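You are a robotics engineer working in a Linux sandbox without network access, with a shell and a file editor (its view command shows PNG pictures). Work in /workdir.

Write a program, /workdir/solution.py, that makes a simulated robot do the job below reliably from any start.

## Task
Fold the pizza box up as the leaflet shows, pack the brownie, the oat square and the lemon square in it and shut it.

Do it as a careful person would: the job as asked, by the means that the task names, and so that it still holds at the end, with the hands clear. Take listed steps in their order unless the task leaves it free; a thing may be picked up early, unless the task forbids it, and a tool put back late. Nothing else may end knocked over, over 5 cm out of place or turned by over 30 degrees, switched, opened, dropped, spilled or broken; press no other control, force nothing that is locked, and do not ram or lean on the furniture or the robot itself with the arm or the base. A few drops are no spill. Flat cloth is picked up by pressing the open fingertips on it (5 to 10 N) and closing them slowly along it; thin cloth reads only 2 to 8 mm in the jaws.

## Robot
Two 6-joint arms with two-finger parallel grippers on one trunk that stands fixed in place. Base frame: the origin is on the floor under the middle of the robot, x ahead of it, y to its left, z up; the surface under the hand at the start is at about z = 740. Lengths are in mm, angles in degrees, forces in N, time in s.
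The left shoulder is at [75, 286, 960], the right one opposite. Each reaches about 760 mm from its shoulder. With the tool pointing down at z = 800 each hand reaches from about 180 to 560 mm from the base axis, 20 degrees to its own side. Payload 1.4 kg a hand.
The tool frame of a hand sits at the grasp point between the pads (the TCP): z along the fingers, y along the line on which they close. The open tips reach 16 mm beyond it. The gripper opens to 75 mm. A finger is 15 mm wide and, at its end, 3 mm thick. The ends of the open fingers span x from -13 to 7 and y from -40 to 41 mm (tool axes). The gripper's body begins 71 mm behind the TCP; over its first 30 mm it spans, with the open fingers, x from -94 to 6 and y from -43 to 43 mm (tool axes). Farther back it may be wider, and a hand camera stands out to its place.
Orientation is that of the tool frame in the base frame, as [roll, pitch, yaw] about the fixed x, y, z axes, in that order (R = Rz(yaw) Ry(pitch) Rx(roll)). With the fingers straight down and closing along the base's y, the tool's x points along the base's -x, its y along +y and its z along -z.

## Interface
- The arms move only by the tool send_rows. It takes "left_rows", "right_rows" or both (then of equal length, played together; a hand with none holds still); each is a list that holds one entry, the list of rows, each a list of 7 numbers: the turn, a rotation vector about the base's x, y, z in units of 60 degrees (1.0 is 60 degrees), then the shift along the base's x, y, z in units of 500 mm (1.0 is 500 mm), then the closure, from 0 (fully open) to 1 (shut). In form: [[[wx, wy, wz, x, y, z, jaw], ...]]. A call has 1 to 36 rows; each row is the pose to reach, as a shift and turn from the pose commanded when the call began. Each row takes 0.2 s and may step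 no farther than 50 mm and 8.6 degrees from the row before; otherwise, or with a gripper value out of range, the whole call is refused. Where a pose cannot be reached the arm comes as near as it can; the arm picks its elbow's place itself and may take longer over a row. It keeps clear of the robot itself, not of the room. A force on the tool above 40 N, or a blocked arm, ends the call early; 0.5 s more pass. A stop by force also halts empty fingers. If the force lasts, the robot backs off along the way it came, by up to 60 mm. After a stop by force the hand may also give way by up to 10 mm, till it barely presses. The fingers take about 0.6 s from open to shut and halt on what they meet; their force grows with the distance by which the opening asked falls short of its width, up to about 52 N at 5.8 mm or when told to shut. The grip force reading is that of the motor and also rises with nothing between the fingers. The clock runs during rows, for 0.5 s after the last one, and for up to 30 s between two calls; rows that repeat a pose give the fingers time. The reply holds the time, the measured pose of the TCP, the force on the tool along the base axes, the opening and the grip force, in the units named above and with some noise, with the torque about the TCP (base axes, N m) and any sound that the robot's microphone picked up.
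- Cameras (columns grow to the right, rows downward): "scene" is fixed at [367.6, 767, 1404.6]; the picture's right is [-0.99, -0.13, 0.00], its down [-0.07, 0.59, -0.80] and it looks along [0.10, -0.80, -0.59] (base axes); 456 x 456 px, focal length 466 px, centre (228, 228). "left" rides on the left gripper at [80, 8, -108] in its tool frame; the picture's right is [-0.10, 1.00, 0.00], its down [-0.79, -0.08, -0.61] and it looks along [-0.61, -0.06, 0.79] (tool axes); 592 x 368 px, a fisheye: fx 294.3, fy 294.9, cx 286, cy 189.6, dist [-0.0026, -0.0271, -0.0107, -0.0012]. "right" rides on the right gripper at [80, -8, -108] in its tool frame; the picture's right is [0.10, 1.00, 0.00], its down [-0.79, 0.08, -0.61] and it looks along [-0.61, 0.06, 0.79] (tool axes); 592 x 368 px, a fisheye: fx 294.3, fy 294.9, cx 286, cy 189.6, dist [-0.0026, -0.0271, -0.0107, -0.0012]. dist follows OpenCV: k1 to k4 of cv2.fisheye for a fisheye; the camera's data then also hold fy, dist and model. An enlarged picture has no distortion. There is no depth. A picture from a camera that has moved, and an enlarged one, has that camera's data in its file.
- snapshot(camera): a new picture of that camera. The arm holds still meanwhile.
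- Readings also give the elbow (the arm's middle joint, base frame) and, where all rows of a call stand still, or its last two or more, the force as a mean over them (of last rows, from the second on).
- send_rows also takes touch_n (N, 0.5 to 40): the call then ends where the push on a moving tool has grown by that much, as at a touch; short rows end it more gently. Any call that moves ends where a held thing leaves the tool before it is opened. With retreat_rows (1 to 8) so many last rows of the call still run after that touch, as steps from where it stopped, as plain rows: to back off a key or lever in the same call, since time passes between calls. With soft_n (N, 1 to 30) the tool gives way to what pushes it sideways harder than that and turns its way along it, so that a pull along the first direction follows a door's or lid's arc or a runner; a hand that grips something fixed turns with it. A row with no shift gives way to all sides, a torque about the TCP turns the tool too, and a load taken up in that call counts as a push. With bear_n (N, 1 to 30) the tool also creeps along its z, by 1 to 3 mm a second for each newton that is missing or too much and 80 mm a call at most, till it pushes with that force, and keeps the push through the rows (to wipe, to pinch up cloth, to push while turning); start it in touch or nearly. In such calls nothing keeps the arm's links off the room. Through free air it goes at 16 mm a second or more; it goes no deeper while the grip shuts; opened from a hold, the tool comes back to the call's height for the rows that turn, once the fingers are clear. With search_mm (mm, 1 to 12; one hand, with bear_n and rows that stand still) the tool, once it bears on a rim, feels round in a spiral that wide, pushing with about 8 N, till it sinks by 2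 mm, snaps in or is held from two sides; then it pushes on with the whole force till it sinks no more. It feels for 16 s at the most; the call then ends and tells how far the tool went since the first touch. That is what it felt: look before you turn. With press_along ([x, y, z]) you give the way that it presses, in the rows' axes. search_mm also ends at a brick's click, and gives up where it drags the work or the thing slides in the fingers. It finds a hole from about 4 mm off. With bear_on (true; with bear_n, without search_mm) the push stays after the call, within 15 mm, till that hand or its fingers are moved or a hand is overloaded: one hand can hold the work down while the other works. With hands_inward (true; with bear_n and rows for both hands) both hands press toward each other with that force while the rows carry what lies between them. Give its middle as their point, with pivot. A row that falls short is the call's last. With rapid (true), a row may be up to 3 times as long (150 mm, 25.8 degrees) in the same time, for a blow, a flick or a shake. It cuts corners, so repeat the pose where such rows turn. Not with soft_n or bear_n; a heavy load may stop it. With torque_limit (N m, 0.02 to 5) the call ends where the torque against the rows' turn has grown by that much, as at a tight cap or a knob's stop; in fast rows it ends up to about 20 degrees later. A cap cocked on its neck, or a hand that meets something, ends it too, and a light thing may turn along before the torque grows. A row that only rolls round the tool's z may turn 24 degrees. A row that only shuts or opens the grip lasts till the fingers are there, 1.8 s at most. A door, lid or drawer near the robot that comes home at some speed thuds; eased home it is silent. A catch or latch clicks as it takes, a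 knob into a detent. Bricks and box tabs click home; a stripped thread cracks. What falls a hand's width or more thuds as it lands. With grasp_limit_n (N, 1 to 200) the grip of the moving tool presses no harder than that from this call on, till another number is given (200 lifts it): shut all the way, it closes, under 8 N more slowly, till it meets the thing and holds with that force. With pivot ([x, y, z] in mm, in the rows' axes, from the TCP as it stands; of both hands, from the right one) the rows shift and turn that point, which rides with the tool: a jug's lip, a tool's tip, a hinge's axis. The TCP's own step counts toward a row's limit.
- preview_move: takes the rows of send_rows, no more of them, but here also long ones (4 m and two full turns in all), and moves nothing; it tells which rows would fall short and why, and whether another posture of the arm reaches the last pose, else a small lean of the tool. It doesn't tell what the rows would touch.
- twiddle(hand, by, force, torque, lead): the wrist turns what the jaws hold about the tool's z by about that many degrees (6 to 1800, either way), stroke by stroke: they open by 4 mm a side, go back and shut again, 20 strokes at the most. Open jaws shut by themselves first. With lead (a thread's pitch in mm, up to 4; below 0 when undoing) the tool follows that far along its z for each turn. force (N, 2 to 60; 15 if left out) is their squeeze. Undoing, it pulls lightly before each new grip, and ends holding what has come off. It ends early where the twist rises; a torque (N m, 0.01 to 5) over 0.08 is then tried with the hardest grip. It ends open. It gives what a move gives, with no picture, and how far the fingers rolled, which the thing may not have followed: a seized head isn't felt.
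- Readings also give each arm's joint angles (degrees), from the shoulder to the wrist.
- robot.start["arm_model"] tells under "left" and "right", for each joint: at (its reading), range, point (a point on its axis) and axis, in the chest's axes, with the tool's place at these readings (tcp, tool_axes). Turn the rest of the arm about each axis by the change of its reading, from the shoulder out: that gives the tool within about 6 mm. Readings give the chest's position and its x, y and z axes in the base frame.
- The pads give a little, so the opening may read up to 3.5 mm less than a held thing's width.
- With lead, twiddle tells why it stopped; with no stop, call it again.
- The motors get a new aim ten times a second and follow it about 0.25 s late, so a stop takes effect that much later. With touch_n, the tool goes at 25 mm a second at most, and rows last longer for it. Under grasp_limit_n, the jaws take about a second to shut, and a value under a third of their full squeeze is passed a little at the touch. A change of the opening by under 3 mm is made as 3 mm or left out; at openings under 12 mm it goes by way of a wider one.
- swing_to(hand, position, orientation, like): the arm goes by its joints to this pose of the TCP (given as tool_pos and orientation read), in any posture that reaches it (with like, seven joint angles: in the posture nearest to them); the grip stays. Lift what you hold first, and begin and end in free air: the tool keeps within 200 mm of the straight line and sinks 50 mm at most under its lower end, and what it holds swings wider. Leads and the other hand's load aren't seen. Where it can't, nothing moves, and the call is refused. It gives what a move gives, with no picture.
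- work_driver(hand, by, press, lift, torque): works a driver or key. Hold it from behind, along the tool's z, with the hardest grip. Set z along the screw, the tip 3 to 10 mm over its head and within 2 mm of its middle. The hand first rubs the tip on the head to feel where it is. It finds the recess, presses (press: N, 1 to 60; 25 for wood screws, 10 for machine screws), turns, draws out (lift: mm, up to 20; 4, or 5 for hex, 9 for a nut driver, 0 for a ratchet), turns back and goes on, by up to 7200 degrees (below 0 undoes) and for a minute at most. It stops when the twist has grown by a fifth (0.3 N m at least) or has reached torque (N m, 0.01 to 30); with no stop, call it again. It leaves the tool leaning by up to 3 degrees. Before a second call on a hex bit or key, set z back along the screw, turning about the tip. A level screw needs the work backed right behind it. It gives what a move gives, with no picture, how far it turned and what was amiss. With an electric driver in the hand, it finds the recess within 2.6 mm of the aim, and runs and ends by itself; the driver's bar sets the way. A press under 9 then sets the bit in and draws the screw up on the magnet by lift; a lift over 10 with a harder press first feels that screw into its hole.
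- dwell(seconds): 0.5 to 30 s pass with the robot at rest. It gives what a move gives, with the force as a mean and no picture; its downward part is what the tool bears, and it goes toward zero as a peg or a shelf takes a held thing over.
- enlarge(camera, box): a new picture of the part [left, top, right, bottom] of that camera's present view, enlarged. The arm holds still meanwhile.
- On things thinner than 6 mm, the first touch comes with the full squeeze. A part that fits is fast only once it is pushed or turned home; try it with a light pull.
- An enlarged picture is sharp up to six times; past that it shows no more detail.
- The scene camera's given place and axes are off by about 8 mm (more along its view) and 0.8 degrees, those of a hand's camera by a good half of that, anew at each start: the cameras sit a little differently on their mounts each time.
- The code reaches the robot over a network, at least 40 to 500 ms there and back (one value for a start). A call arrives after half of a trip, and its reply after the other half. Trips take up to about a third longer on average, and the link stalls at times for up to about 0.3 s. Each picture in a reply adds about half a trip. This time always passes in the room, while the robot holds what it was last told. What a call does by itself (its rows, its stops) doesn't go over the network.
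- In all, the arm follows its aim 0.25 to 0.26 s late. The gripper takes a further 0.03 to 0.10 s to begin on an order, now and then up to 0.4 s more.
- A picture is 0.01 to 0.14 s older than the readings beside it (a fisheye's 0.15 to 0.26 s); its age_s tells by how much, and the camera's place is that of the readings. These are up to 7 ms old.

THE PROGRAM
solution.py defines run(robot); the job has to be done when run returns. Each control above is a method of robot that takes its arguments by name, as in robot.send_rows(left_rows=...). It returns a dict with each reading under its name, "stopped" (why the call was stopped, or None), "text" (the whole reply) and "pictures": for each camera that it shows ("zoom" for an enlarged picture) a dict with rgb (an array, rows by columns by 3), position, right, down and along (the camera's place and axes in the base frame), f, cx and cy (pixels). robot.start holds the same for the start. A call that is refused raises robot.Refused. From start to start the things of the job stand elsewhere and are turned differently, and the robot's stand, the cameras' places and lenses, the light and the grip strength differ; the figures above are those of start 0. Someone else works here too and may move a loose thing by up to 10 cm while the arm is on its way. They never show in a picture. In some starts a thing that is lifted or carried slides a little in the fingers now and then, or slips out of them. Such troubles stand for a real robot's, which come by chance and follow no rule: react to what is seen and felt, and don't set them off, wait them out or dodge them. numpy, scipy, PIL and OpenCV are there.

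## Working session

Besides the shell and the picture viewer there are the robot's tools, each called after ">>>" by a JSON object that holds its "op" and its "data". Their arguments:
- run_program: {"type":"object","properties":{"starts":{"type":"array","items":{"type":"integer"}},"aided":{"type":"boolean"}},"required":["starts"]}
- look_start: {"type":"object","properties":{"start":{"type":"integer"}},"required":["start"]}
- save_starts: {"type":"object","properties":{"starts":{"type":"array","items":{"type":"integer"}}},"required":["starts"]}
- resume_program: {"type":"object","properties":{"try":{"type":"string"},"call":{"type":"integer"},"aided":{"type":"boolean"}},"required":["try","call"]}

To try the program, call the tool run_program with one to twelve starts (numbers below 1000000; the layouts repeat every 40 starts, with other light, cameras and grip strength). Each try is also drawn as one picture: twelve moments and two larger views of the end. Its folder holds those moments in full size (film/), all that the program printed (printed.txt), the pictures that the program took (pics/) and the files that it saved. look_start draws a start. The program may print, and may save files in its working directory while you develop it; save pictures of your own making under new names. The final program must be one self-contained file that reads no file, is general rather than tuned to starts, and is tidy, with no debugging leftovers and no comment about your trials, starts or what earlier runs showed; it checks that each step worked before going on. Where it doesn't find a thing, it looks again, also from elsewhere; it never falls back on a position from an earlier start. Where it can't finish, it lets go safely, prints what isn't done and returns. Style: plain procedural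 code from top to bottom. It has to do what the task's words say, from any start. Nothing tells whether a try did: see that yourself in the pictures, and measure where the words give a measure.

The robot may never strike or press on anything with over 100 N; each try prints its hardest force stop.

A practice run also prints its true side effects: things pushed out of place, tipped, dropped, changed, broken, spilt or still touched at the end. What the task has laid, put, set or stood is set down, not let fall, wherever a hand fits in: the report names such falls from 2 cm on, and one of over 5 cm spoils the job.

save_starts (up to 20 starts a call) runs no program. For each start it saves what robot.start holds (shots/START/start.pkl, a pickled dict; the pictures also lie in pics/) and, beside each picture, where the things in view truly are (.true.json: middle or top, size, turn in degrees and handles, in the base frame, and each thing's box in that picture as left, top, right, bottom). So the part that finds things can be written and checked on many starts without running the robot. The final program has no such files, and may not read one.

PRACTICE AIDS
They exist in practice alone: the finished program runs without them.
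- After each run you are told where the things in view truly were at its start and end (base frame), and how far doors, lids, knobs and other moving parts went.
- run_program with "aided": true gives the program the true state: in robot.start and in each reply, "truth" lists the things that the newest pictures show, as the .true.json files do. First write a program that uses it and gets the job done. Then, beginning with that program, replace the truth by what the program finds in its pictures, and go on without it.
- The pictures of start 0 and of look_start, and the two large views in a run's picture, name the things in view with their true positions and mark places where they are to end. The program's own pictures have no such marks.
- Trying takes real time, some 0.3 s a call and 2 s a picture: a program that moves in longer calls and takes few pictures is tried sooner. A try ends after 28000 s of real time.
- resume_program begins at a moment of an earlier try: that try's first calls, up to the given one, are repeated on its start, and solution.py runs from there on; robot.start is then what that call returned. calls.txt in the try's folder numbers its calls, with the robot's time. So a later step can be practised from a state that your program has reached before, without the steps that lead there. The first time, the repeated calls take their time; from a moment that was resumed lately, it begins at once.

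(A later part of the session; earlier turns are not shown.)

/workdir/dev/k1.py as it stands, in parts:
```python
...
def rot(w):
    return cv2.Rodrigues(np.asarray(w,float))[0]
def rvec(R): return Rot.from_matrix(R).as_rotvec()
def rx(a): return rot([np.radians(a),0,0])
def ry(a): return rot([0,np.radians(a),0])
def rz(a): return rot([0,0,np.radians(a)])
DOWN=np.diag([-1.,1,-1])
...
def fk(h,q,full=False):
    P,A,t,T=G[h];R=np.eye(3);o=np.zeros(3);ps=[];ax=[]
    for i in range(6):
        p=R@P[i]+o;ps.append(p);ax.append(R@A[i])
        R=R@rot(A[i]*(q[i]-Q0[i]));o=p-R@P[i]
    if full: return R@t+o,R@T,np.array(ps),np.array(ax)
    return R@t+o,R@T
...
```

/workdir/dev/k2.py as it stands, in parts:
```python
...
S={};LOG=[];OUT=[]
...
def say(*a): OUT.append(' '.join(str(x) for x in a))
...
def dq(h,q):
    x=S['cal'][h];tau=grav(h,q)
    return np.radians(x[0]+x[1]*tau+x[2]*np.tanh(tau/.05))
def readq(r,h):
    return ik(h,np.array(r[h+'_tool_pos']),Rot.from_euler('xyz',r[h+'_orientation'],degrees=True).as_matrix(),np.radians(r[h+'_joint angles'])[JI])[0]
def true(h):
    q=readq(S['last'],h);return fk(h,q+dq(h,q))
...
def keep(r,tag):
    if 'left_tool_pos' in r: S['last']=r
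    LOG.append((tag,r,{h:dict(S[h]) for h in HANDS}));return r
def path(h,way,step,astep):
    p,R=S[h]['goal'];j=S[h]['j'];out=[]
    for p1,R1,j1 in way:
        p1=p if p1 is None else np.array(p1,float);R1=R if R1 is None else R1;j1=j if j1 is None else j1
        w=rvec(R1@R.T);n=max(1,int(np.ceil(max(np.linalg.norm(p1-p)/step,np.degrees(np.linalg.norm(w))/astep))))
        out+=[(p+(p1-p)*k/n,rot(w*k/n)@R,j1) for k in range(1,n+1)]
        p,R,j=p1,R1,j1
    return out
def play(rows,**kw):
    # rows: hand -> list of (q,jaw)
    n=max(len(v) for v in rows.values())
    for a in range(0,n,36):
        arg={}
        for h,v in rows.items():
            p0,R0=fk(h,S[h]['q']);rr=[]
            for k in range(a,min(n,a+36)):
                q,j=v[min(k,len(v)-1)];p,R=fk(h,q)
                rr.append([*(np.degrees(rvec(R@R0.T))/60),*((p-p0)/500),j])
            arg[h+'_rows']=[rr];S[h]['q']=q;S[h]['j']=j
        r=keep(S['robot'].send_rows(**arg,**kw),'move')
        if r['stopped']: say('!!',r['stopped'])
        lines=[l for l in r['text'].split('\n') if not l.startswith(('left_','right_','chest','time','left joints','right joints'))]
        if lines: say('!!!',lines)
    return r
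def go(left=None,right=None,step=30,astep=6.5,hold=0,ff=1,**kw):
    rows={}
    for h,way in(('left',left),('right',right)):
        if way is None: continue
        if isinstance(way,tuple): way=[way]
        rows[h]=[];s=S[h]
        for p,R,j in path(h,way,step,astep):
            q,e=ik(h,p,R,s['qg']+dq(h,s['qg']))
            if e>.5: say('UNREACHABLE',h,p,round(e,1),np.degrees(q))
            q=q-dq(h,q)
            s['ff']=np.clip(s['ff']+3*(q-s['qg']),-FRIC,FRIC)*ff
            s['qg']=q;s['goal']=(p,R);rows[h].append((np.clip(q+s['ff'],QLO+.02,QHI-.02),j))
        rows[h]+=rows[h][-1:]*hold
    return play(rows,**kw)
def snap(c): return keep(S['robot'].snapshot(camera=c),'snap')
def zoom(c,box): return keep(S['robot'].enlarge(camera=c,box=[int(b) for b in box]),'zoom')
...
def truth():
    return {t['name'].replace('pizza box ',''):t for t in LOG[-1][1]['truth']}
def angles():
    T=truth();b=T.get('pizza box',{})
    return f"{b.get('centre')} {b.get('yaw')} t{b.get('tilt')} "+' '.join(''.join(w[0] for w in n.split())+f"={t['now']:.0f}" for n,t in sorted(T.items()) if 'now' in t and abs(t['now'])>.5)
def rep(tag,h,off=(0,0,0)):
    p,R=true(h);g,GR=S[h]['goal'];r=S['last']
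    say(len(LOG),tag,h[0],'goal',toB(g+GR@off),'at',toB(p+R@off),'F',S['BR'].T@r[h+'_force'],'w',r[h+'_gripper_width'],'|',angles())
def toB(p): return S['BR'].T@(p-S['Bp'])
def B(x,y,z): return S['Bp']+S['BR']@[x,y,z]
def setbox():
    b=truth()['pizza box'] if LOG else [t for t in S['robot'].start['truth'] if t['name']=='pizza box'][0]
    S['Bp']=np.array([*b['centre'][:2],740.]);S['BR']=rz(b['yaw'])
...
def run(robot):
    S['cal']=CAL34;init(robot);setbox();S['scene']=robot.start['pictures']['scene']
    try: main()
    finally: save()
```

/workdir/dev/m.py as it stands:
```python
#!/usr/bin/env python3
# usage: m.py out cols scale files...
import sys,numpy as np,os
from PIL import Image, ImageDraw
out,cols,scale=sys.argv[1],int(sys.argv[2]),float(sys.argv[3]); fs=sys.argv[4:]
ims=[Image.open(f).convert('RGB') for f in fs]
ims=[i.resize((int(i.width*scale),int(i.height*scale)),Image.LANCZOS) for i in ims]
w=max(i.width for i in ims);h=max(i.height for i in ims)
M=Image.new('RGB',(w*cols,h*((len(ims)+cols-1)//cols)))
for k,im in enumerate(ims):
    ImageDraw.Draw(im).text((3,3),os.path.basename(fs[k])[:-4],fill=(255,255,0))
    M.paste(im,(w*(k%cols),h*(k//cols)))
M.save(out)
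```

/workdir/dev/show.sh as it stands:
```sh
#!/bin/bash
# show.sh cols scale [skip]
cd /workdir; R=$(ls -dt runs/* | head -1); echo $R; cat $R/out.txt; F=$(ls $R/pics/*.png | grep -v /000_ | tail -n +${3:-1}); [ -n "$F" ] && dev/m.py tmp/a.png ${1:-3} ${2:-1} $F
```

```bash
cd /workdir; python3 - <<'E'
s=open('dev/k2.py').read()
a=s.index('def path(');b=s.index('def play(')
s=s[:a]+'''KP=np.array([80,80,80,10,10,10.])
def W(p,R,off=(0,0,0),j=None,F=(0,0,0),n=None):
    """tool point off at p (box frame), R in robot-like axes of the box"""
    return dict(p=B(*p),R=S['BR']@rz(90)@R,off=np.array(off,float),j=j,F=S['BR']@np.array(F,float),n=n)
def WB(p,R,j=None): return dict(p=np.array(p,float),R=R,off=np.zeros(3),j=j,F=np.zeros(3),n=None)
def path(h,way,step,astep):
    p,R=S[h]['goal'];j=S[h]['j'];F=S[h].get('F',np.zeros(3));out=[]
    for w in way:
        off=w['off'];c=p+R@off;j1=j if w['j'] is None else w['j']
        v=rvec(w['R']@R.T);dist=max(np.linalg.norm(w['p']-c),np.linalg.norm(w['p']-w['R']@off-p))
        n=w['n'] or max(1,int(np.ceil(max(dist/step,np.degrees(np.linalg.norm(v))/astep,np.linalg.norm(w['F']-F)/3.5))))
        for k in range(1,n+1):
            t=k/n;R1=rot(v*t)@R;c1=c+(w['p']-c)*t
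            out.append((c1-R1@off,R1,j1,c1,F+(w['F']-F)*t))
        p,R,j,_,F=out[-1]
    return out
'''+s[b:]
s=s.replace("if isinstance(way,tuple): way=[way]","if isinstance(way,dict): way=[way]")
s=s.replace("for p,R,j in path(h,way,step,astep):","for p,R,j,c,F in path(h,way,step,astep):")
s=s.replace("""            q=q-dq(h,q)
""","""            _,_,ps,ax=fk(h,q,True);push=np.cross(ax,c-ps)@F/1000/KP
            q=q-dq(h,q);s['F']=F;s['off']=R.T@(c-p)
""").replace("np.clip(q+s['ff'],","np.clip(q+s['ff']+push,")
a=s.index('def rep(');b=s.index('def toB(')
s=s[:a]+'''def force(h):
    q=readq(S['last'],h);p,R,ps,ax=fk(h,q,True);c=p+R@S[h].get('off',np.zeros(3))
    w=1/np.array([.4,1.3,.8,.1,.08,.08])
    return np.linalg.lstsq(np.cross(ax,c-ps)/1000*w[:,None],KP*(S[h]['q']-q)*w,rcond=None)[0]
def rep(tag,*hs):
    t=''
    for h in hs:
        p,R=true(h);g,GR=S[h]['goal'];off=S[h].get('off',np.zeros(3))
        t+=f" {h[0]} {toB(g+GR@off)} e{S['BR'].T@(p+R@off-g-GR@off)} F{S['BR'].T@force(h)} w{S['last'][h+'_gripper_width']:.0f}"
    say(len(LOG),tag,' '.join(t.split()),'|',angles())
'''+s[b:]
open('dev/k2.py','w').write(s)
E
cat dev/k1.py dev/k2.py > solution.py; cat >> solution.py <<'E'
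def main():
    tip=np.array([0,0,14.])
    RR=rx(35)@DOWN
    go(left=WB([330,300,900],DOWN,0),right=W((-20,-40,120),RR,tip,1))
    go(right=W((-20,-40,10),RR,tip,1));go(right=[W((-20,-40,2),RR,tip,1,n=2),W((-20,-40,2),RR,tip,1,(0,0,-20))]);rep('hold','right')
    for al,N in((4,10),(4,15),(-1,10)):
        setbox();say(al,N)
        RL=rx(-al)@DOWN;j=0;f=np.array([0,75*(1-j)/2,14]);Y=20
        go(left=[W((-130,Y,60),RL,f,j),W((-130,Y,10),RL,f,j)])
        go(left=[W((-128,Y,0),RL,f,j,(0,0,-2),n=2),W((-122,Y,0),RL,f,j,(3,0,-2),n=2),W((-122,Y,0),RL,f,j,(N,0,-2))]);rep('in','left')
        for aa in((8,16),(24,32),(40,48)):
            way=[]
            for a in aa:
                c,s=np.cos(np.radians(a)),np.sin(np.radians(a));n=N*(1-a/60)
                way.append(W((-76.5-45.4*c,Y,45.4*s),RL,f,j,(n*c+1.5*s,0,-n*s+1.5*c),n=1))
            go(left=way);rep('up','left')
        go(left=W((-135,Y,30),RL,f,j));rep('off','left')
        if truth()['left side']['now']>5: break
    for k in range(3): keep(S['robot'].dwell(seconds=3),'dwell');rep('wait','right')
E
```

```text
(no output)
```

>>> {"op": "run_program", "data": {"starts": [34], "aided": true}}

```text
start 34: the program ran to its end; ended at 41 s after 24 calls; force stops 0; side effects: bake box is still touched; picture: runs/010_start34/film.png
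truly, at the start (base frame, mm): pizza box middle [347.0, 99.0, 741.0], turned -90.0 degrees; brownie middle [446.0, -125.0, 761.0], turned 171.0 degrees; pizza box inside top [348.0, 99.0, 743.0], turned -90.0 degrees; oat square middle [426.0, -213.0, 761.0], turned 161.0 degrees; lemon square middle [407.0, -301.0, 761.0], turned 170.0 degrees; pizza box right front ear middle [239.0, -1.0, 741.0], turned to -0.0 degrees (shut 90.0, open 0.0); pizza box front wall middle [241.0, 99.0, 741.0], turned to -0.0 degrees (shut 90.0, open 0.0); pizza box wall top middle [215.0, 99.0, 741.0], turned to -0.0 degrees (shut 90.0, open 0.0); pizza box right side middle [347.0, -2.0, 741.0], turned to 0.0 degrees (shut 90.0, open 0.0); pizza box inner wall middle [188.0, 99.0, 741.0], turned to -0.0 degrees (shut 90.0, open 0.0); pizza box left front ear middle [239.0, 199.0, 741.0], turned to -0.0 degrees (shut 90.0, open 0.0); pizza box left side middle [347.0, 199.0, 741.0], turned to 0.0 degrees (shut 90.0, open 0.0); pizza box right back ear middle [451.0, -1.0, 741.0], turned to 0.0 degrees (shut 90.0, open 0.0); pizza box back wall middle [452.0, 99.0, 741.0], turned to -0.0 degrees (shut 90.0, open 0.0); serving board middle [426.0, -213.0, 746.0], turned 167.0 degrees; pizza box left back ear middle [451.0, 199.0, 741.0], turned to 0.0 degrees (shut 90.0, open 0.0)
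truly, at the end (base frame, mm): pizza box middle [347.0, 98.0, 741.0], turned -90.0 degrees; brownie middle [446.0, -125.0, 761.0], turned 171.0 degrees; pizza box inside top [348.0, 98.0, 743.0], turned -90.0 degrees; oat square middle [426.0, -213.0, 761.0], turned 161.0 degrees; lemon square middle [407.0, -301.0, 761.0], turned 170.0 degrees; pizza box left side middle [347.0, 199.0, 741.0], turned to 0.0 degrees (shut 90.0, open 0.0); pizza box front wall middle [241.0, 99.0, 741.0], turned to 0.0 degrees (shut 90.0, open 0.0); pizza box wall top middle [215.0, 99.0, 742.0], turned to -0.0 degrees (shut 90.0, open 0.0); pizza box left back ear middle [452.0, 198.0, 742.0], turned to 0.1 degrees (shut 90.0, open 0.0); pizza box left front ear middle [240.0, 199.0, 742.0], turned to 0.1 degrees (shut 90.0, open 0.0); pizza box inner wall middle [188.0, 99.0, 742.0], turned to -0.0 degrees (shut 90.0, open 0.0); pizza box right side middle [346.0, -2.0, 741.0], turned to 0.0 degrees (shut 90.0, open 0.0); pizza box right front ear middle [239.0, -1.0, 742.0], turned to 0.0 degrees (shut 90.0, open 0.0); carbon cartridge middle [389.0, 345.0, 790.0], turned -90.0 degrees; pizza box back wall middle [452.0, 98.0, 741.0], turned to 0.0 degrees (shut 90.0, open 0.0); mineral cartridge middle [474.0, 345.0, 790.0], turned -90.0 degrees
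truly, parts that move: pizza box right front ear turns from 90 (shut) to 0 (open) degrees: -0 at the start, -0 to -0 on the way, 0 at the end; pizza box front wall turns from 90 (shut) to 0 (open) degrees: -0 at the start, -0 to -0 on the way, 0 at the end; pizza box wall top turns from 90 (shut) to 0 (open) degrees: -0 at the start, -0 to -0 on the way, -0 at the end; pizza box right side turns from 90 (shut) to 0 (open) degrees: 0 at the start, 0 to 0 on the way, 0 at the end; pizza box inner wall turns from 90 (shut) to 0 (open) degrees: -0 at the start, -0 to -0 on the way, -0 at the end; pizza box left front ear turns from 90 (shut) to 0 (open) degrees: -0 at the start, -0 to 0.1 on the way, 0.1 at the end; pizza box left side turns from 90 (shut) to 0 (open) degrees: 0 at the start, 0 to 8.3 on the way, 0 at the end; pizza box right back ear turns from 90 (shut) to 0 (open) degrees: 0 at the start, 0 to 0 on the way, 0 at the end
```

```bash
cd /workdir; dev/show.sh
```

```text
runs/010_start34
3 hold r [-20. -40. 2.] e[ 5.8 -8.2 -6.5] F[ -0.6 0.2 -19. ] w0 | [347.0, 99.0, 741.0] -90.0 t0 
4 10
5 in l [-122. 20. 0.] e[ 2.1 -2.5 -0.4] F[ 9.9 0.3 -1.5] w75 | [347.0, 99.0, 741.0] -90.0 t0 
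6 up l [-120.1 20. 12.5] e[-0.5 -2.1 -5.2] F[8.2 0.6 7.3] w75 | [347.0, 99.0, 741.0] -90.0 t0 ls=8
7 up l [-115. 20. 24.1] e[22.7 6.4 0.6] F[ 1.3 -0.1 2.7] w75 | [347.0, 99.0, 741.0] -90.0 t0 
8 up l [-106.9 20. 33.7] e[14.8 1.9 -0.9] F[-0.1 0.4 3.8] w75 | [347.0, 99.0, 741.0] -90.0 t0 
9 off l [-135. 20. 30.] e[ 2.1 -2. -0.8] F[-0.6 0.3 1.3] w75 | [347.0, 99.0, 741.0] -90.0 t0 
4 15
!!! ['left hand out of reach, approached as far as the arm can: row 8 (row 8: the arm would meet the other arm; short by 14.0 mm and 3.0 degrees)']
11 in l [-122. 20. 0.] e[ 2.7 -3.4 -0.3] F[14.7 0.4 -0.9] w75 | [347.0, 99.0, 741.0] -90.0 t0 
12 up l [-120.1 20. 12.5] e[-0.1 -3.2 -6.6] F[11.6 0.7 7.4] w75 | [347.0, 98.0, 741.0] -90.0 t0 ls=6
13 up l [-115. 20. 24.1] e[18.2 3.2 -3.6] F[ 4.1 -0. 4.2] w75 | [347.0, 98.0, 741.0] -90.0 t0 
14 up l [-106.9 20. 33.7] e[ 4.3 0.2 -4.1] F[2.7 0.2 6.8] w75 | [347.0, 98.0, 741.0] -90.0 t0 
15 off l [-135. 20. 30.] e[-14. -3.5 -3.5] F[2.7 0.2 4.8] w75 | [347.0, 98.0, 741.0] -90.0 t0 
-1 10
17 in l [-122. 20. 0.] e[11.5 1.5 2. ] F[ 7.9 -0.1 -3.2] w75 | [347.0, 98.0, 741.0] -90.0 t0 
18 up l [-120.1 20. 12.5] e[20.8 4.2 -3.6] F[4.1 0.1 4.8] w75 | [347.0, 98.0, 741.0] -90.0 t0 
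19 up l [-115. 20. 24.1] e[10.3 0.9 -8.1] F[3.4 0.4 7.2] w75 | [347.0, 98.0, 741.0] -90.0 t0 
20 up l [-106.9 20. 33.7] e[ 0.3 0.8 -4.3] F[3.2 0.3 7.2] w75 | [347.0, 98.0, 741.0] -90.0 t0 
21 off l [-135. 20. 30.] e[-14.7 -2.7 -1.5] F[2.7 0. 3.3] w75 | [347.0, 98.0, 741.0] -90.0 t0 
22 wait r [-21. -40. 2.] e[ 5.3 -9.2 -6. ] F[ -0.8 0.3 -19.8] w0 | [347.0, 98.0, 741.0] -90.0 t0 
23 wait r [-21. -40. 2.] e[ 5.3 -9.2 -6. ] F[ -0.8 0.3 -19.8] w0 | [347.0, 98.0, 741.0] -90.0 t0 
24 wait r [-21. -40. 2.] e[ 5.3 -9.2 -6. ] F[ -0.8 0.3 -19.8] w0 | [347.0, 98.0, 741.0] -90.0 t0 
```

```bash
cd /workdir
cat dev/k1.py dev/k2.py > solution.py; cat >> solution.py <<'E'
def main():
    tip=np.array([0,0,14.])
    RR=rx(35)@DOWN
    go(left=WB([330,300,900],DOWN,0),right=W((10,0,120),RR,tip,1))
    go(right=W((10,0,10),RR,tip,1));go(right=[W((10,0,2),RR,tip,1,n=2),W((10,0,2),RR,tip,1,(0,0,-20))]);rep('hold','right')
    # front wall: from the left, under the overhang
    RL=rx(-45)@DOWN;j=0.5;f=np.array([0,75*(1-j)/2,14])
    go(left=[W((-90,-176,60),RL,f,j),W((-88,-176,-22),RL,f,j),W((-55,-176,-22),RL,f,j)]);rep('under','left');snap('left')
    for z in(-10,0,10,20,30,40,-22):
        go(left=W((-55,-81.6-np.sqrt(94.4**2-max(z+10,0)**2),z),RL,f,j),step=6);rep('up','left')
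    go(left=[W((-100,-176,-15),RL,f,j),W((-110,-176,60),RL,f,j)]);rep('off','left')
    al,N=4,8
    RL=rx(-al)@DOWN;j=0.3;f=np.array([0,75*(1-j)/2,14]);Y=108
    go(left=[W((-128,Y,80),RL,f,j),W((-128,Y,10),RL,f,j)])
    go(left=[W((-126,Y,0),RL,f,j,(0,0,-2),n=2),W((-120,Y,0),RL,f,j,(3,0,-2),n=2),W((-120,Y,0),RL,f,j,(N,0,-2))]);rep('in','left')
    for a in (10,20,30,40,50,60):
        c,s=np.cos(np.radians(a)),np.sin(np.radians(a))
        go(left=W((-120,78.25+(Y-78.25)*c,(Y-78.25)*s),RL,f,j,(N,0,0)));rep('up','left')
    snap('left')
    go(left=W((-135,Y,30),RL,f,j));rep('off','left')
    for k in range(2): keep(S['robot'].dwell(seconds=10),'dwell');rep('wait')
E
```

```text
(no output)
```

>>> {"op": "run_program", "data": {"starts": [34], "aided": true}}

```text
start 34: the program ran to its end; ended at 51 s after 25 calls; force stops 0; side effects: bake box is still touched; picture: runs/011_start34/film.png
truly, at the start (base frame, mm): pizza box middle [347.0, 99.0, 741.0], turned -90.0 degrees; brownie middle [446.0, -125.0, 761.0], turned 171.0 degrees; pizza box inside top [348.0, 99.0, 743.0], turned -90.0 degrees; oat square middle [426.0, -213.0, 761.0], turned 161.0 degrees; lemon square middle [407.0, -301.0, 761.0], turned 170.0 degrees; pizza box right front ear middle [239.0, -1.0, 741.0], turned to -0.0 degrees (shut 90.0, open 0.0); pizza box front wall middle [241.0, 99.0, 741.0], turned to -0.0 degrees (shut 90.0, open 0.0); pizza box wall top middle [215.0, 99.0, 741.0], turned to -0.0 degrees (shut 90.0, open 0.0); pizza box right side middle [347.0, -2.0, 741.0], turned to 0.0 degrees (shut 90.0, open 0.0); pizza box inner wall middle [188.0, 99.0, 741.0], turned to -0.0 degrees (shut 90.0, open 0.0); pizza box left front ear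 middle [239.0, 199.0, 741.0], turned to -0.0 degrees (shut 90.0, open 0.0); pizza box left side middle [347.0, 199.0, 741.0], turned to 0.0 degrees (shut 90.0, open 0.0); pizza box right back ear middle [451.0, -1.0, 741.0], turned to 0.0 degrees (shut 90.0, open 0.0); pizza box back wall middle [452.0, 99.0, 741.0], turned to -0.0 degrees (shut 90.0, open 0.0); serving board middle [426.0, -213.0, 746.0], turned 167.0 degrees; pizza box left back ear middle [451.0, 199.0, 741.0], turned to 0.0 degrees (shut 90.0, open 0.0)
truly, at the end (base frame, mm): pizza box middle [347.0, 99.0, 741.0], turned -90.0 degrees; brownie middle [446.0, -125.0, 761.0], turned 171.0 degrees; pizza box inside top [348.0, 99.0, 743.0], turned -90.0 degrees; pizza box right side middle [347.0, -2.0, 741.0], turned to 0.1 degrees (shut 90.0, open 0.0); pizza box front wall middle [241.0, 99.0, 741.0], turned to 0.0 degrees (shut 90.0, open 0.0); pizza box back wall middle [452.0, 99.0, 741.0], turned to 0.1 degrees (shut 90.0, open 0.0); pizza box left side middle [347.0, 199.0, 741.0], turned to 0.0 degrees (shut 90.0, open 0.0); pizza box wall top middle [215.0, 99.0, 742.0], turned to -0.0 degrees (shut 90.0, open 0.0); pizza box right front ear middle [239.0, -1.0, 742.0], turned to 0.0 degrees (shut 90.0, open 0.0); pizza box right back ear middle [451.0, -1.0, 742.0], turned to 0.1 degrees (shut 90.0, open 0.0); pizza box inner wall middle [188.0, 99.0, 742.0], turned to -0.0 degrees (shut 90.0, open 0.0); pizza box left front ear middle [239.0, 199.0, 742.0], turned to -0.0 degrees (shut 90.0, open 0.0); pizza box left back ear middle [451.0, 199.0, 742.0], turned to 0.0 degrees (shut 90.0, open 0.0); mineral cartridge middle [474.0, 345.0, 790.0], turned -90.0 degrees; pizza box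 lid middle [552.0, 99.0, 742.0], turned to -0.0 degrees (shut 90.0, open 0.0); sediment cartridge middle [559.0, 345.0, 790.0], turned -90.0 degrees
truly, parts that move: pizza box right front ear turns from 90 (shut) to 0 (open) degrees: -0 at the start, -0 to -0 on the way, 0 at the end; pizza box front wall turns from 90 (shut) to 0 (open) degrees: -0 at the start, -0 to -0 on the way, 0 at the end; pizza box wall top turns from 90 (shut) to 0 (open) degrees: -0 at the start, -0 to -0 on the way, -0 at the end; pizza box right side turns from 90 (shut) to 0 (open) degrees: 0 at the start, 0 to 0.1 on the way, 0.1 at the end; pizza box inner wall turns from 90 (shut) to 0 (open) degrees: -0 at the start, -0 to -0 on the way, -0 at the end; pizza box left front ear turns from 90 (shut) to 0 (open) degrees: -0 at the start, -0 to -0 on the way, -0 at the end; pizza box left side turns from 90 (shut) to 0 (open) degrees: 0 at the start, 0 to 0 on the way, 0 at the end; pizza box right back ear turns from 90 (shut) to 0 (open) degrees: 0 at the start, 0 to 0.1 on the way, 0.1 at the end
```

```bash
cd /workdir; dev/show.sh
```

```text
runs/011_start34
3 hold r [10. -0. 2.] e[ 4.8 -8. -7.4] F[ -0.6 0.2 -19. ] w0 | [347.0, 99.0, 741.0] -90.0 t0 
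!!! ["left hand out of reach, approached as far as the arm can: row 6 (row 6: the arm would meet the robot's body; short by 24.0 mm and 5.0 degrees)"]
4 under l [ -55. -176. -22.] e[-83. 57.3 113.8] F[ 118.8 7.3 -230.8] w38 | [347.0, 99.0, 741.0] -90.0 t0 
6 up l [ -55. -176. -10.] e[-82.7 58.6 113.1] F[ 117.9 8.9 -225.5] w38 | [347.0, 99.0, 741.0] -90.0 t0 
7 up l [ -55. -175.5 0. ] e[-82.5 60.2 112.6] F[ 115.5 9.3 -220.3] w38 | [347.0, 99.0, 741.0] -90.0 t0 
8 up l [ -55. -173.9 10. ] e[-82.1 71. 112.9] F[ 110.8 14.6 -208.6] w38 | [347.0, 99.0, 741.0] -90.0 t0 
9 up l [ -55. -171.1 20. ] e[-81.9 70.5 112.2] F[ 108.2 13.7 -201.3] w38 | [347.0, 99.0, 741.0] -90.0 t0 
10 up l [ -55. -167.1 30. ] e[-81.7 71. 112.8] F[ 105.2 13. -193.9] w38 | [347.0, 99.0, 741.0] -90.0 t0 
11 up l [ -55. -161.7 40. ] e[-81.6 72. 114.9] F[ 101.9 13.4 -186.4] w38 | [347.0, 99.0, 741.0] -90.0 t0 
12 up l [ -55. -176. -22.] e[-81.4 58.4 117. ] F[ 121.4 9.4 -230.5] w38 | [347.0, 99.0, 741.0] -90.0 t0 
13 off l [-110. -176. 60.] e[-79.7 72.1 114.3] F[ 80.2 3.7 -165.4] w38 | [347.0, 99.0, 741.0] -90.0 t0 
!!! ['left hand out of reach, approached as far as the arm can: row 9 (row 9: joint 4 at its end (1 is at the shoulder); short by 10.0 mm and 1.0 degrees)']
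15 in l [-120. 108. 0.] e[-33.6 39.6 191.1] F[ 8.5 12.4 -115.3] w53 | [347.0, 99.0, 741.0] -90.0 t0 
!!! ['left hand out of reach, approached as far as the arm can: row 1 (row 1: joint 4 at its end (1 is at the shoulder); short by 8.0 mm and 0.0 degrees)']
16 up l [-120. 107.5 5.2] e[-31.7 44.1 198.1] F[ 9.3 15.3 -118. ] w53 | [347.0, 99.0, 741.0] -90.0 t0 
17 up l [-120. 106.2 10.2] e[-32.6 37. 186.1] F[ 8.7 10.8 -115.9] w53 | [347.0, 99.0, 741.0] -90.0 t0 
18 up l [-120. 104. 14.9] e[-33. 38.4 184.5] F[ 8.8 11. -116.9] w53 | [347.0, 99.0, 741.0] -90.0 t0 
19 up l [-120. 101. 19.1] e[-32.9 38.3 186.1] F[ 8.8 11.4 -118.4] w53 | [347.0, 99.0, 741.0] -90.0 t0 
20 up l [-120. 97.4 22.8] e[-33.2 37.4 185.5] F[ 8.8 11. -119.2] w53 | [347.0, 99.0, 741.0] -90.0 t0 
21 up l [-120. 93.1 25.8] e[-33.1 40.9 183.7] F[ 8.8 11.2 -121.4] w53 | [347.0, 99.0, 741.0] -90.0 t0 
!!! ['left hand out of reach, approached as far as the arm can: row 2 (row 2: joint 4 at its end (1 is at the shoulder); short by 19.0 mm and 3.0 degrees)']
23 off l [-135. 108. 30.] e[-35.8 26.6 178.5] F[ -2.1 10. -108.4] w53 | [347.0, 99.0, 741.0] -90.0 t0 
24 wait  | [347.0, 99.0, 741.0] -90.0 t0 
25 wait  | [347.0, 99.0, 741.0] -90.0 t0 
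```

```bash
cd /workdir; python3 - <<'E'
s=open('dev/k2.py').read()
s=s.replace("""        if lines: say('!!!',lines)
""","""        if lines: say('!!!',lines)
        if 'out of reach' in r['text'] or r['stopped']: raise RuntimeError('fell short')
""")
s+='''
def can(h,poses):
    p0,R0=fk(h,S[h]['q'])
    rr=[[*(np.degrees(rvec(R@R0.T))/60),*((p-p0)/500),S[h]['j']] for p,R in poses]
    return S['robot'].preview_move(**{h+'_rows':[rr]})['text']
'''
open('dev/k2.py','w').write(s)
E
cat dev/k1.py dev/k2.py > solution.py; cat >> solution.py <<'E'
import re
def main():
    go(left=WB([330,200,900],DOWN,0),right=WB([330,-400,950],DOWN,0))
    for name,R in(('down',DOWN),('yaw-90',rz(-90)@DOWN),('yaw+45',rz(45)@DOWN),('tipback30',ry(30)@DOWN),('tipback30 yaw-90',ry(30)@rz(-90)@DOWN),('tipfwd30 yaw-90',ry(-30)@rz(-90)@DOWN),('right35',rx(-35)@DOWN)):
        t=''
        for y in(0,100,200,300):
            m=can('left',[(np.array([330,y,800]),R)]+[(np.array([x,y,755]),R) for x in range(300,40,-10)])
            k=re.search(r'row (\d+): (.*?);',m)
            t+=f" y{y}: "+(f"x={300-10*(int(k[1])-2)} {k[2][-12:]}" if k else m[:40])
        say(name,t)
    tip=np.array([0,0,14.])
    RR=rx(35)@DOWN
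    go(left=WB([330,300,900],DOWN,0),right=W((10,0,120),RR,tip,1))
    go(right=W((10,0,10),RR,tip,1));go(right=[W((10,0,2),RR,tip,1,n=2),W((10,0,2),RR,tip,1,(0,0,-20))]);rep('hold','right')
    al,N=4,8
    RL=rx(-al)@DOWN;j=0.3;f=np.array([0,75*(1-j)/2,14]);Y=108
    go(left=[W((-128,Y,80),RL,f,j),W((-128,Y,10),RL,f,j)])
    go(left=[W((-126,Y,0),RL,f,j,(0,0,-2),n=2),W((-120,Y,0),RL,f,j,(3,0,-2),n=2),W((-120,Y,0),RL,f,j,(N,0,-2))]);rep('in','left')
    for a in (10,20,30,40,50,60):
        c,s=np.cos(np.radians(a)),np.sin(np.radians(a))
        go(left=W((-120,78.25+(Y-78.25)*c,(Y-78.25)*s),RL,f,j,(N,0,0)));rep('up','left')
    snap('left')
    go(left=W((-135,Y,30),RL,f,j));rep('off','left')
    for k in range(2): keep(S['robot'].dwell(seconds=10),'dwell');rep('wait')
E
```

```text
(no output)
```

>>> {"op": "run_program", "data": {"starts": [34], "aided": true}}

```text
start 34: the program ran to its end; ended at 44 s after 44 calls; force stops 0; side effects: bake box is still touched; picture: runs/012_start34/film.png
truly, at the start (base frame, mm): pizza box middle [347.0, 99.0, 741.0], turned -90.0 degrees; brownie middle [446.0, -125.0, 761.0], turned 171.0 degrees; pizza box inside top [348.0, 99.0, 743.0], turned -90.0 degrees; oat square middle [426.0, -213.0, 761.0], turned 161.0 degrees; lemon square middle [407.0, -301.0, 761.0], turned 170.0 degrees; pizza box right front ear middle [239.0, -1.0, 741.0], turned to -0.0 degrees (shut 90.0, open 0.0); pizza box front wall middle [241.0, 99.0, 741.0], turned to -0.0 degrees (shut 90.0, open 0.0); pizza box wall top middle [215.0, 99.0, 741.0], turned to -0.0 degrees (shut 90.0, open 0.0); pizza box right side middle [347.0, -2.0, 741.0], turned to 0.0 degrees (shut 90.0, open 0.0); pizza box inner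 wall middle [188.0, 99.0, 741.0], turned to -0.0 degrees (shut 90.0, open 0.0); pizza box left front ear middle [239.0, 199.0, 741.0], turned to -0.0 degrees (shut 90.0, open 0.0); pizza box left side middle [347.0, 199.0, 741.0], turned to 0.0 degrees (shut 90.0, open 0.0); pizza box right back ear middle [451.0, -1.0, 741.0], turned to 0.0 degrees (shut 90.0, open 0.0); pizza box back wall middle [452.0, 99.0, 741.0], turned to -0.0 degrees (shut 90.0, open 0.0); serving board middle [426.0, -213.0, 746.0], turned 167.0 degrees; pizza box left back ear middle [451.0, 199.0, 741.0], turned to 0.0 degrees (shut 90.0, open 0.0)
truly, at the end (base frame, mm): pizza box middle [347.0, 98.0, 741.0], turned -90.0 degrees; brownie middle [446.0, -125.0, 761.0], turned 171.0 degrees; pizza box inside top [349.0, 98.0, 743.0], turned -90.0 degrees; pizza box left back ear middle [452.0, 198.0, 742.0], turned to 1.0 degrees (shut 90.0, open 0.0); pizza box right side middle [347.0, -2.0, 741.0], turned to 0.1 degrees (shut 90.0, open 0.0); pizza box front wall middle [242.0, 99.0, 741.0], turned to 0.0 degrees (shut 90.0, open 0.0); pizza box back wall middle [452.0, 98.0, 741.0], turned to 0.1 degrees (shut 90.0, open 0.0); pizza box left lid wing middle [556.0, 187.0, 742.0], turned to -0.0 degrees (shut 90.0, open 0.0); pizza box left side middle [347.0, 198.0, 742.0], turned to 1.0 degrees (shut 90.0, open 0.0); pizza box wall top middle [215.0, 99.0, 742.0], turned to -0.0 degrees (shut 90.0, open 0.0); pizza box right front ear middle [239.0, -1.0, 742.0], turned to 0.0 degrees (shut 90.0, open 0.0); pizza box right back ear middle [451.0, -2.0, 742.0], turned to 0.1 degrees (shut 90.0, open 0.0); mineral cartridge middle [474.0, 345.0, 790.0], turned -90.0 degrees; pizza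 box lid middle [552.0, 97.0, 742.0], turned to -0.1 degrees (shut 90.0, open 0.0); carbon cartridge middle [389.0, 345.0, 790.0], turned -90.0 degrees; pizza box inner wall middle [188.0, 99.0, 742.0], turned to -0.0 degrees (shut 90.0, open 0.0)
truly, parts that move: pizza box right front ear turns from 90 (shut) to 0 (open) degrees: -0 at the start, -0 to -0 on the way, 0 at the end; pizza box front wall turns from 90 (shut) to 0 (open) degrees: -0 at the start, -0 to -0 on the way, 0 at the end; pizza box wall top turns from 90 (shut) to 0 (open) degrees: -0 at the start, -0 to -0 on the way, -0 at the end; pizza box right side turns from 90 (shut) to 0 (open) degrees: 0 at the start, 0 to 0.1 on the way, 0.1 at the end; pizza box inner wall turns from 90 (shut) to 0 (open) degrees: -0 at the start, -0 to -0 on the way, -0 at the end; pizza box left front ear turns from 90 (shut) to 0 (open) degrees: -0 at the start, -0 to -0 on the way, 0 at the end; pizza box left side turns from 90 (shut) to 0 (open) degrees: 0 at the start, 0 to 1.5 on the way, 1 at the end; pizza box right back ear turns from 90 (shut) to 0 (open) degrees: 0 at the start, 0 to 0.1 on the way, 0.1 at the end
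```

```bash
cd /workdir; dev/show.sh
```

```text
runs/012_start34
down  y0: x=160 robot's body y100: x=160 robot's body y200: x=190 robot's body y300: x=200 robot's body
yaw-90  y0: x=220 robot's body y100: x=220 robot's body y200: x=220 robot's body y300: x=220 robot's body
yaw+45  y0: x=200 robot's body y100: x=200 robot's body y200: x=200 robot's body y300: x=200 robot's body
tipback30  y0: x=310 he shoulder) y100: x=140 robot's body y200: x=140 robot's body y300: x=140 robot's body
tipback30 yaw-90  y0: x=310 he shoulder) y100: x=190 robot's body y200: x=190 robot's body y300: x=190 robot's body
tipfwd30 yaw-90  y0: x=250 robot's body y100: x=250 robot's body y200: x=250 robot's body y300: x=270 he shoulder)
right35  y0: x=260 robot's body y100: x=260 robot's body y200: x=260 robot's body y300: x=260 robot's body
4 hold r [10. -0. 2.] e[ 3.4 -9.4 -6.7] F[ -0.1 0.5 -18.2] w0 | [347.0, 99.0, 741.0] -90.0 t0 
6 in l [-120. 108. 0.] e[ 2. -4.2 -0.5] F[ 8. 0.3 -2.2] w54 | [347.0, 99.0, 741.0] -90.0 t0 
7 up l [-120. 107.5 5.2] e[ 2.6 -2.9 -3.4] F[7.9 0.6 4.1] w54 | [347.0, 98.0, 741.0] -90.0 t0 lbe=1 ls=2
8 up l [-120. 106.2 10.2] e[10.3 -2.2 -3.2] F[ 6.3 -0.1 2.3] w53 | [347.0, 98.0, 741.0] -90.0 t0 lbe=1 ls=1
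9 up l [-120. 104. 14.9] e[45.1 -0.4 3. ] F[ 0.6 -0. 1.2] w53 | [347.0, 98.0, 741.0] -90.0 t0 lbe=1 ls=1
10 up l [-120. 101. 19.1] e[44.3 -1.5 0.9] F[ 0.5 -0. 2.1] w53 | [347.0, 98.0, 741.0] -90.0 t0 lbe=1 ls=1
11 up l [-120. 97.4 22.8] e[43.8 -0. 1.5] F[0.6 0. 1.1] w53 | [347.0, 98.0, 741.0] -90.0 t0 lbe=1 ls=1
12 up l [-120. 93.1 25.8] e[44.5 1.5 1.4] F[ 0.4 -0. 1.2] w53 | [347.0, 98.0, 741.0] -90.0 t0 lbe=1 ls=1
14 off l [-135. 108. 30.] e[ 1.2 -1.2 -1.3] F[-0.4 0.1 0.7] w53 | [347.0, 98.0, 741.0] -90.0 t0 lbe=1 ls=1
15 wait  | [347.0, 98.0, 741.0] -90.0 t0 lbe=1 ls=1
16 wait  | [347.0, 98.0, 741.0] -90.0 t0 lbe=1 ls=1
```

```bash
cd /workdir
cat dev/k1.py dev/k2.py > solution.py; cat >> solution.py <<'E'
def main():
    go(left=WB([330,200,900],DOWN,0),right=WB([330,-300,950],DOWN,0))
    for w,P,N in((56,18,8),(56,18,12)):
        setbox();say(w,P,N)
        j=1-w/75;f=np.array([0,-w/2-1,14]);X=-72;Y=0
        R=rx(-4.5)@DOWN
        go(left=[W((X,Y,60),R,f,j),W((X,Y,10),R,f,j)]);rep('above','left')
        go(left=[W((X,Y,3),R,f,j,n=2),W((X,Y,3),R,f,j,(0,0,-P))]);rep('press','left')
        zoom('left',[210,100,390,220])
        go(left=W((X,Y,3),R,f,1,(0,0,-P)),hold=4,grasp_limit_n=N);rep('squeeze','left')
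        zoom('left',[210,100,390,220])
        for a in (0,5,10,15,20,30,40):
            go(left=W((X,Y,3),rx(a)@DOWN,f,1,(0,0,-P)));rep('tilt','left')
            if a==10: zoom('left',[210,100,390,220])
            if a>10 and truth()['left side']['now']<3: break
        go(left=W((X,Y,3),rx(a)@DOWN,f,.1,(0,0,0)));rep('open','left')
        go(left=W((X,Y,60),rx(a)@DOWN,f,.1,(0,0,0)));rep('off','left')
        if truth()['left side']['now']>3: break
    for k in range(2): keep(S['robot'].dwell(seconds=10),'dwell');rep('wait')
E
```

```text
(no output)
```

>>> {"op": "run_program", "data": {"starts": [34], "aided": true}}

```text
start 34: the program ran to its end; ended at 43 s after 18 calls; force stops 0; side effects: none; picture: runs/013_start34/film.png
truly, at the start (base frame, mm): pizza box middle [347.0, 99.0, 741.0], turned -90.0 degrees; brownie middle [446.0, -125.0, 761.0], turned 171.0 degrees; pizza box inside top [348.0, 99.0, 743.0], turned -90.0 degrees; oat square middle [426.0, -213.0, 761.0], turned 161.0 degrees; lemon square middle [407.0, -301.0, 761.0], turned 170.0 degrees; pizza box right front ear middle [239.0, -1.0, 741.0], turned to -0.0 degrees (shut 90.0, open 0.0); pizza box front wall middle [241.0, 99.0, 741.0], turned to -0.0 degrees (shut 90.0, open 0.0); pizza box wall top middle [215.0, 99.0, 741.0], turned to -0.0 degrees (shut 90.0, open 0.0); pizza box right side middle [347.0, -2.0, 741.0], turned to 0.0 degrees (shut 90.0, open 0.0); pizza box inner wall middle [188.0, 99.0, 741.0], turned to -0.0 degrees (shut 90.0, open 0.0); pizza box left front ear middle [239.0, 199.0, 741.0], turned to -0.0 degrees (shut 90.0, open 0.0); pizza box left side middle [347.0, 199.0, 741.0], turned to 0.0 degrees (shut 90.0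, open 0.0); pizza box right back ear middle [451.0, -1.0, 741.0], turned to 0.0 degrees (shut 90.0, open 0.0); pizza box back wall middle [452.0, 99.0, 741.0], turned to -0.0 degrees (shut 90.0, open 0.0); serving board middle [426.0, -213.0, 746.0], turned 167.0 degrees; pizza box left back ear middle [451.0, 199.0, 741.0], turned to 0.0 degrees (shut 90.0, open 0.0)
truly, at the end (base frame, mm): pizza box middle [347.0, 101.0, 741.0], turned -90.0 degrees; brownie middle [446.0, -125.0, 761.0], turned 171.0 degrees; pizza box inside top [349.0, 101.0, 743.0], turned -90.0 degrees; oat square middle [426.0, -213.0, 761.0], turned 161.0 degrees; lemon square middle [407.0, -301.0, 761.0], turned 170.0 degrees; pizza box left side middle [347.0, 200.0, 748.0], turned to 15.9 degrees (shut 90.0, open 0.0); pizza box left back ear middle [452.0, 200.0, 748.0], turned to 0.2 degrees (shut 90.0, open 0.0); pizza box left front ear middle [239.0, 200.0, 748.0], turned to 0.0 degrees (shut 90.0, open 0.0); pizza box back wall middle [452.0, 101.0, 742.0], turned to 0.0 degrees (shut 90.0, open 0.0); pizza box front wall middle [242.0, 101.0, 742.0], turned to 0.0 degrees (shut 90.0, open 0.0); carbon cartridge middle [389.0, 345.0, 790.0], turned -90.0 degrees; pizza box wall top middle [215.0, 101.0, 742.0], turned to -0.0 degrees (shut 90.0, open 0.0); pizza box inner wall middle [188.0, 101.0, 742.0], turned to -0.0 degrees (shut 90.0, open 0.0); pizza box right side middle [347.0, 1.0, 741.0], turned to -0.0 degrees (shut 90.0, open 0.0); mineral cartridge middle [474.0, 345.0, 790.0], turned -90.0 degrees; pizza box left lid wing middle [555.0, 192.0, 742.0], turned to 0.0 degrees (shut 90.0, open 0.0)
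truly, parts that move: pizza box right front ear turns from 90 (shut) to 0 (open) degrees: -0 at the start, -0 to -0 on the way, -0 at the end; pizza box front wall turns from 90 (shut) to 0 (open) degrees: -0 at the start, -0 to -0 on the way, 0 at the end; pizza box wall top turns from 90 (shut) to 0 (open) degrees: -0 at the start, -0 to -0 on the way, -0 at the end; pizza box right side turns from 90 (shut) to 0 (open) degrees: 0 at the start, 0 to 0 on the way, -0 at the end; pizza box inner wall turns from 90 (shut) to 0 (open) degrees: -0 at the start, -0 to -0 on the way, -0 at the end; pizza box left front ear turns from 90 (shut) to 0 (open) degrees: -0 at the start, -0 to -0 on the way, 0 at the end; pizza box left side turns from 90 (shut) to 0 (open) degrees: 0 at the start, 0 to 43 on the way, 15.9 at the end; pizza box right back ear turns from 90 (shut) to 0 (open) degrees: 0 at the start, 0 to 0 on the way, 0 at the end
```

```bash
cd /workdir; dev/show.sh 3 .8
```

```text
runs/013_start34
56 18 8
2 above l [-72. 0. 10.] e[-0.5 -1.5 -2. ] F[0. 0.1 1.3] w56 | [347.0, 99.0, 741.0] -90.0 t0 
3 press l [-72. 0. 3.] e[-3.1 -2. -1.3] F[ 0.6 0. -16.4] w56 | [347.0, 99.0, 741.0] -90.0 t0 
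5 squeeze l [-72. 0. 3.] e[-6.5 -2.1 -2.5] F[ 1.2 -0.2 -17. ] w45 | [347.0, 102.0, 741.0] -90.0 t0 
7 tilt l [-72. 0. 3.] e[-4.2 -2.4 -2.5] F[ 0.7 -0.6 -19.1] w45 | [347.0, 102.0, 741.0] -90.0 t0 ls=3
8 tilt l [-72. 0. 3.] e[-4. -2.3 -2.6] F[ 0.4 -0.5 -18.4] w44 | [347.0, 102.0, 741.0] -90.0 t0 ls=8
9 tilt l [-72. 0. 3.] e[-3.4 -2.4 -2.9] F[ 0.2 -0.3 -16.9] w44 | [347.0, 102.0, 741.0] -90.0 t0 ls=13
11 tilt l [-72. 0. 3.] e[-2.5 -2.2 -3.1] F[ 0.2 -0.1 -16.4] w44 | [347.0, 102.0, 741.0] -90.0 t0 ls=18
12 tilt l [-72. 0. 3.] e[-2. -1.9 -3.6] F[ 0.3 0.1 -15.5] w44 | [347.0, 102.0, 741.0] -90.0 t0 ls=23
13 tilt l [-72. 0. 3.] e[-0.6 -2.4 -4.4] F[ 0.9 0.5 -13.8] w44 | [347.0, 102.0, 741.0] -90.0 t0 ls=33
14 tilt l [-72. 0. 3.] e[ 0.6 -2.2 -5.3] F[ 1. 0.6 -14.8] w43 | [347.0, 102.0, 741.0] -90.0 t0 ls=43
15 open l [-72. 0. 3.] e[-10.8 -3.2 5.3] F[ 1.9 0.1 -1. ] w67 | [347.0, 101.0, 741.0] -90.0 t0 ls=16
16 off l [-72. 0. 60.] e[-2.3 3. 1.8] F[1.8 0.3 2.3] w67 | [347.0, 101.0, 741.0] -90.0 t0 ls=16
17 wait  | [347.0, 101.0, 741.0] -90.0 t0 ls=16
18 wait  | [347.0, 101.0, 741.0] -90.0 t0 ls=16
```

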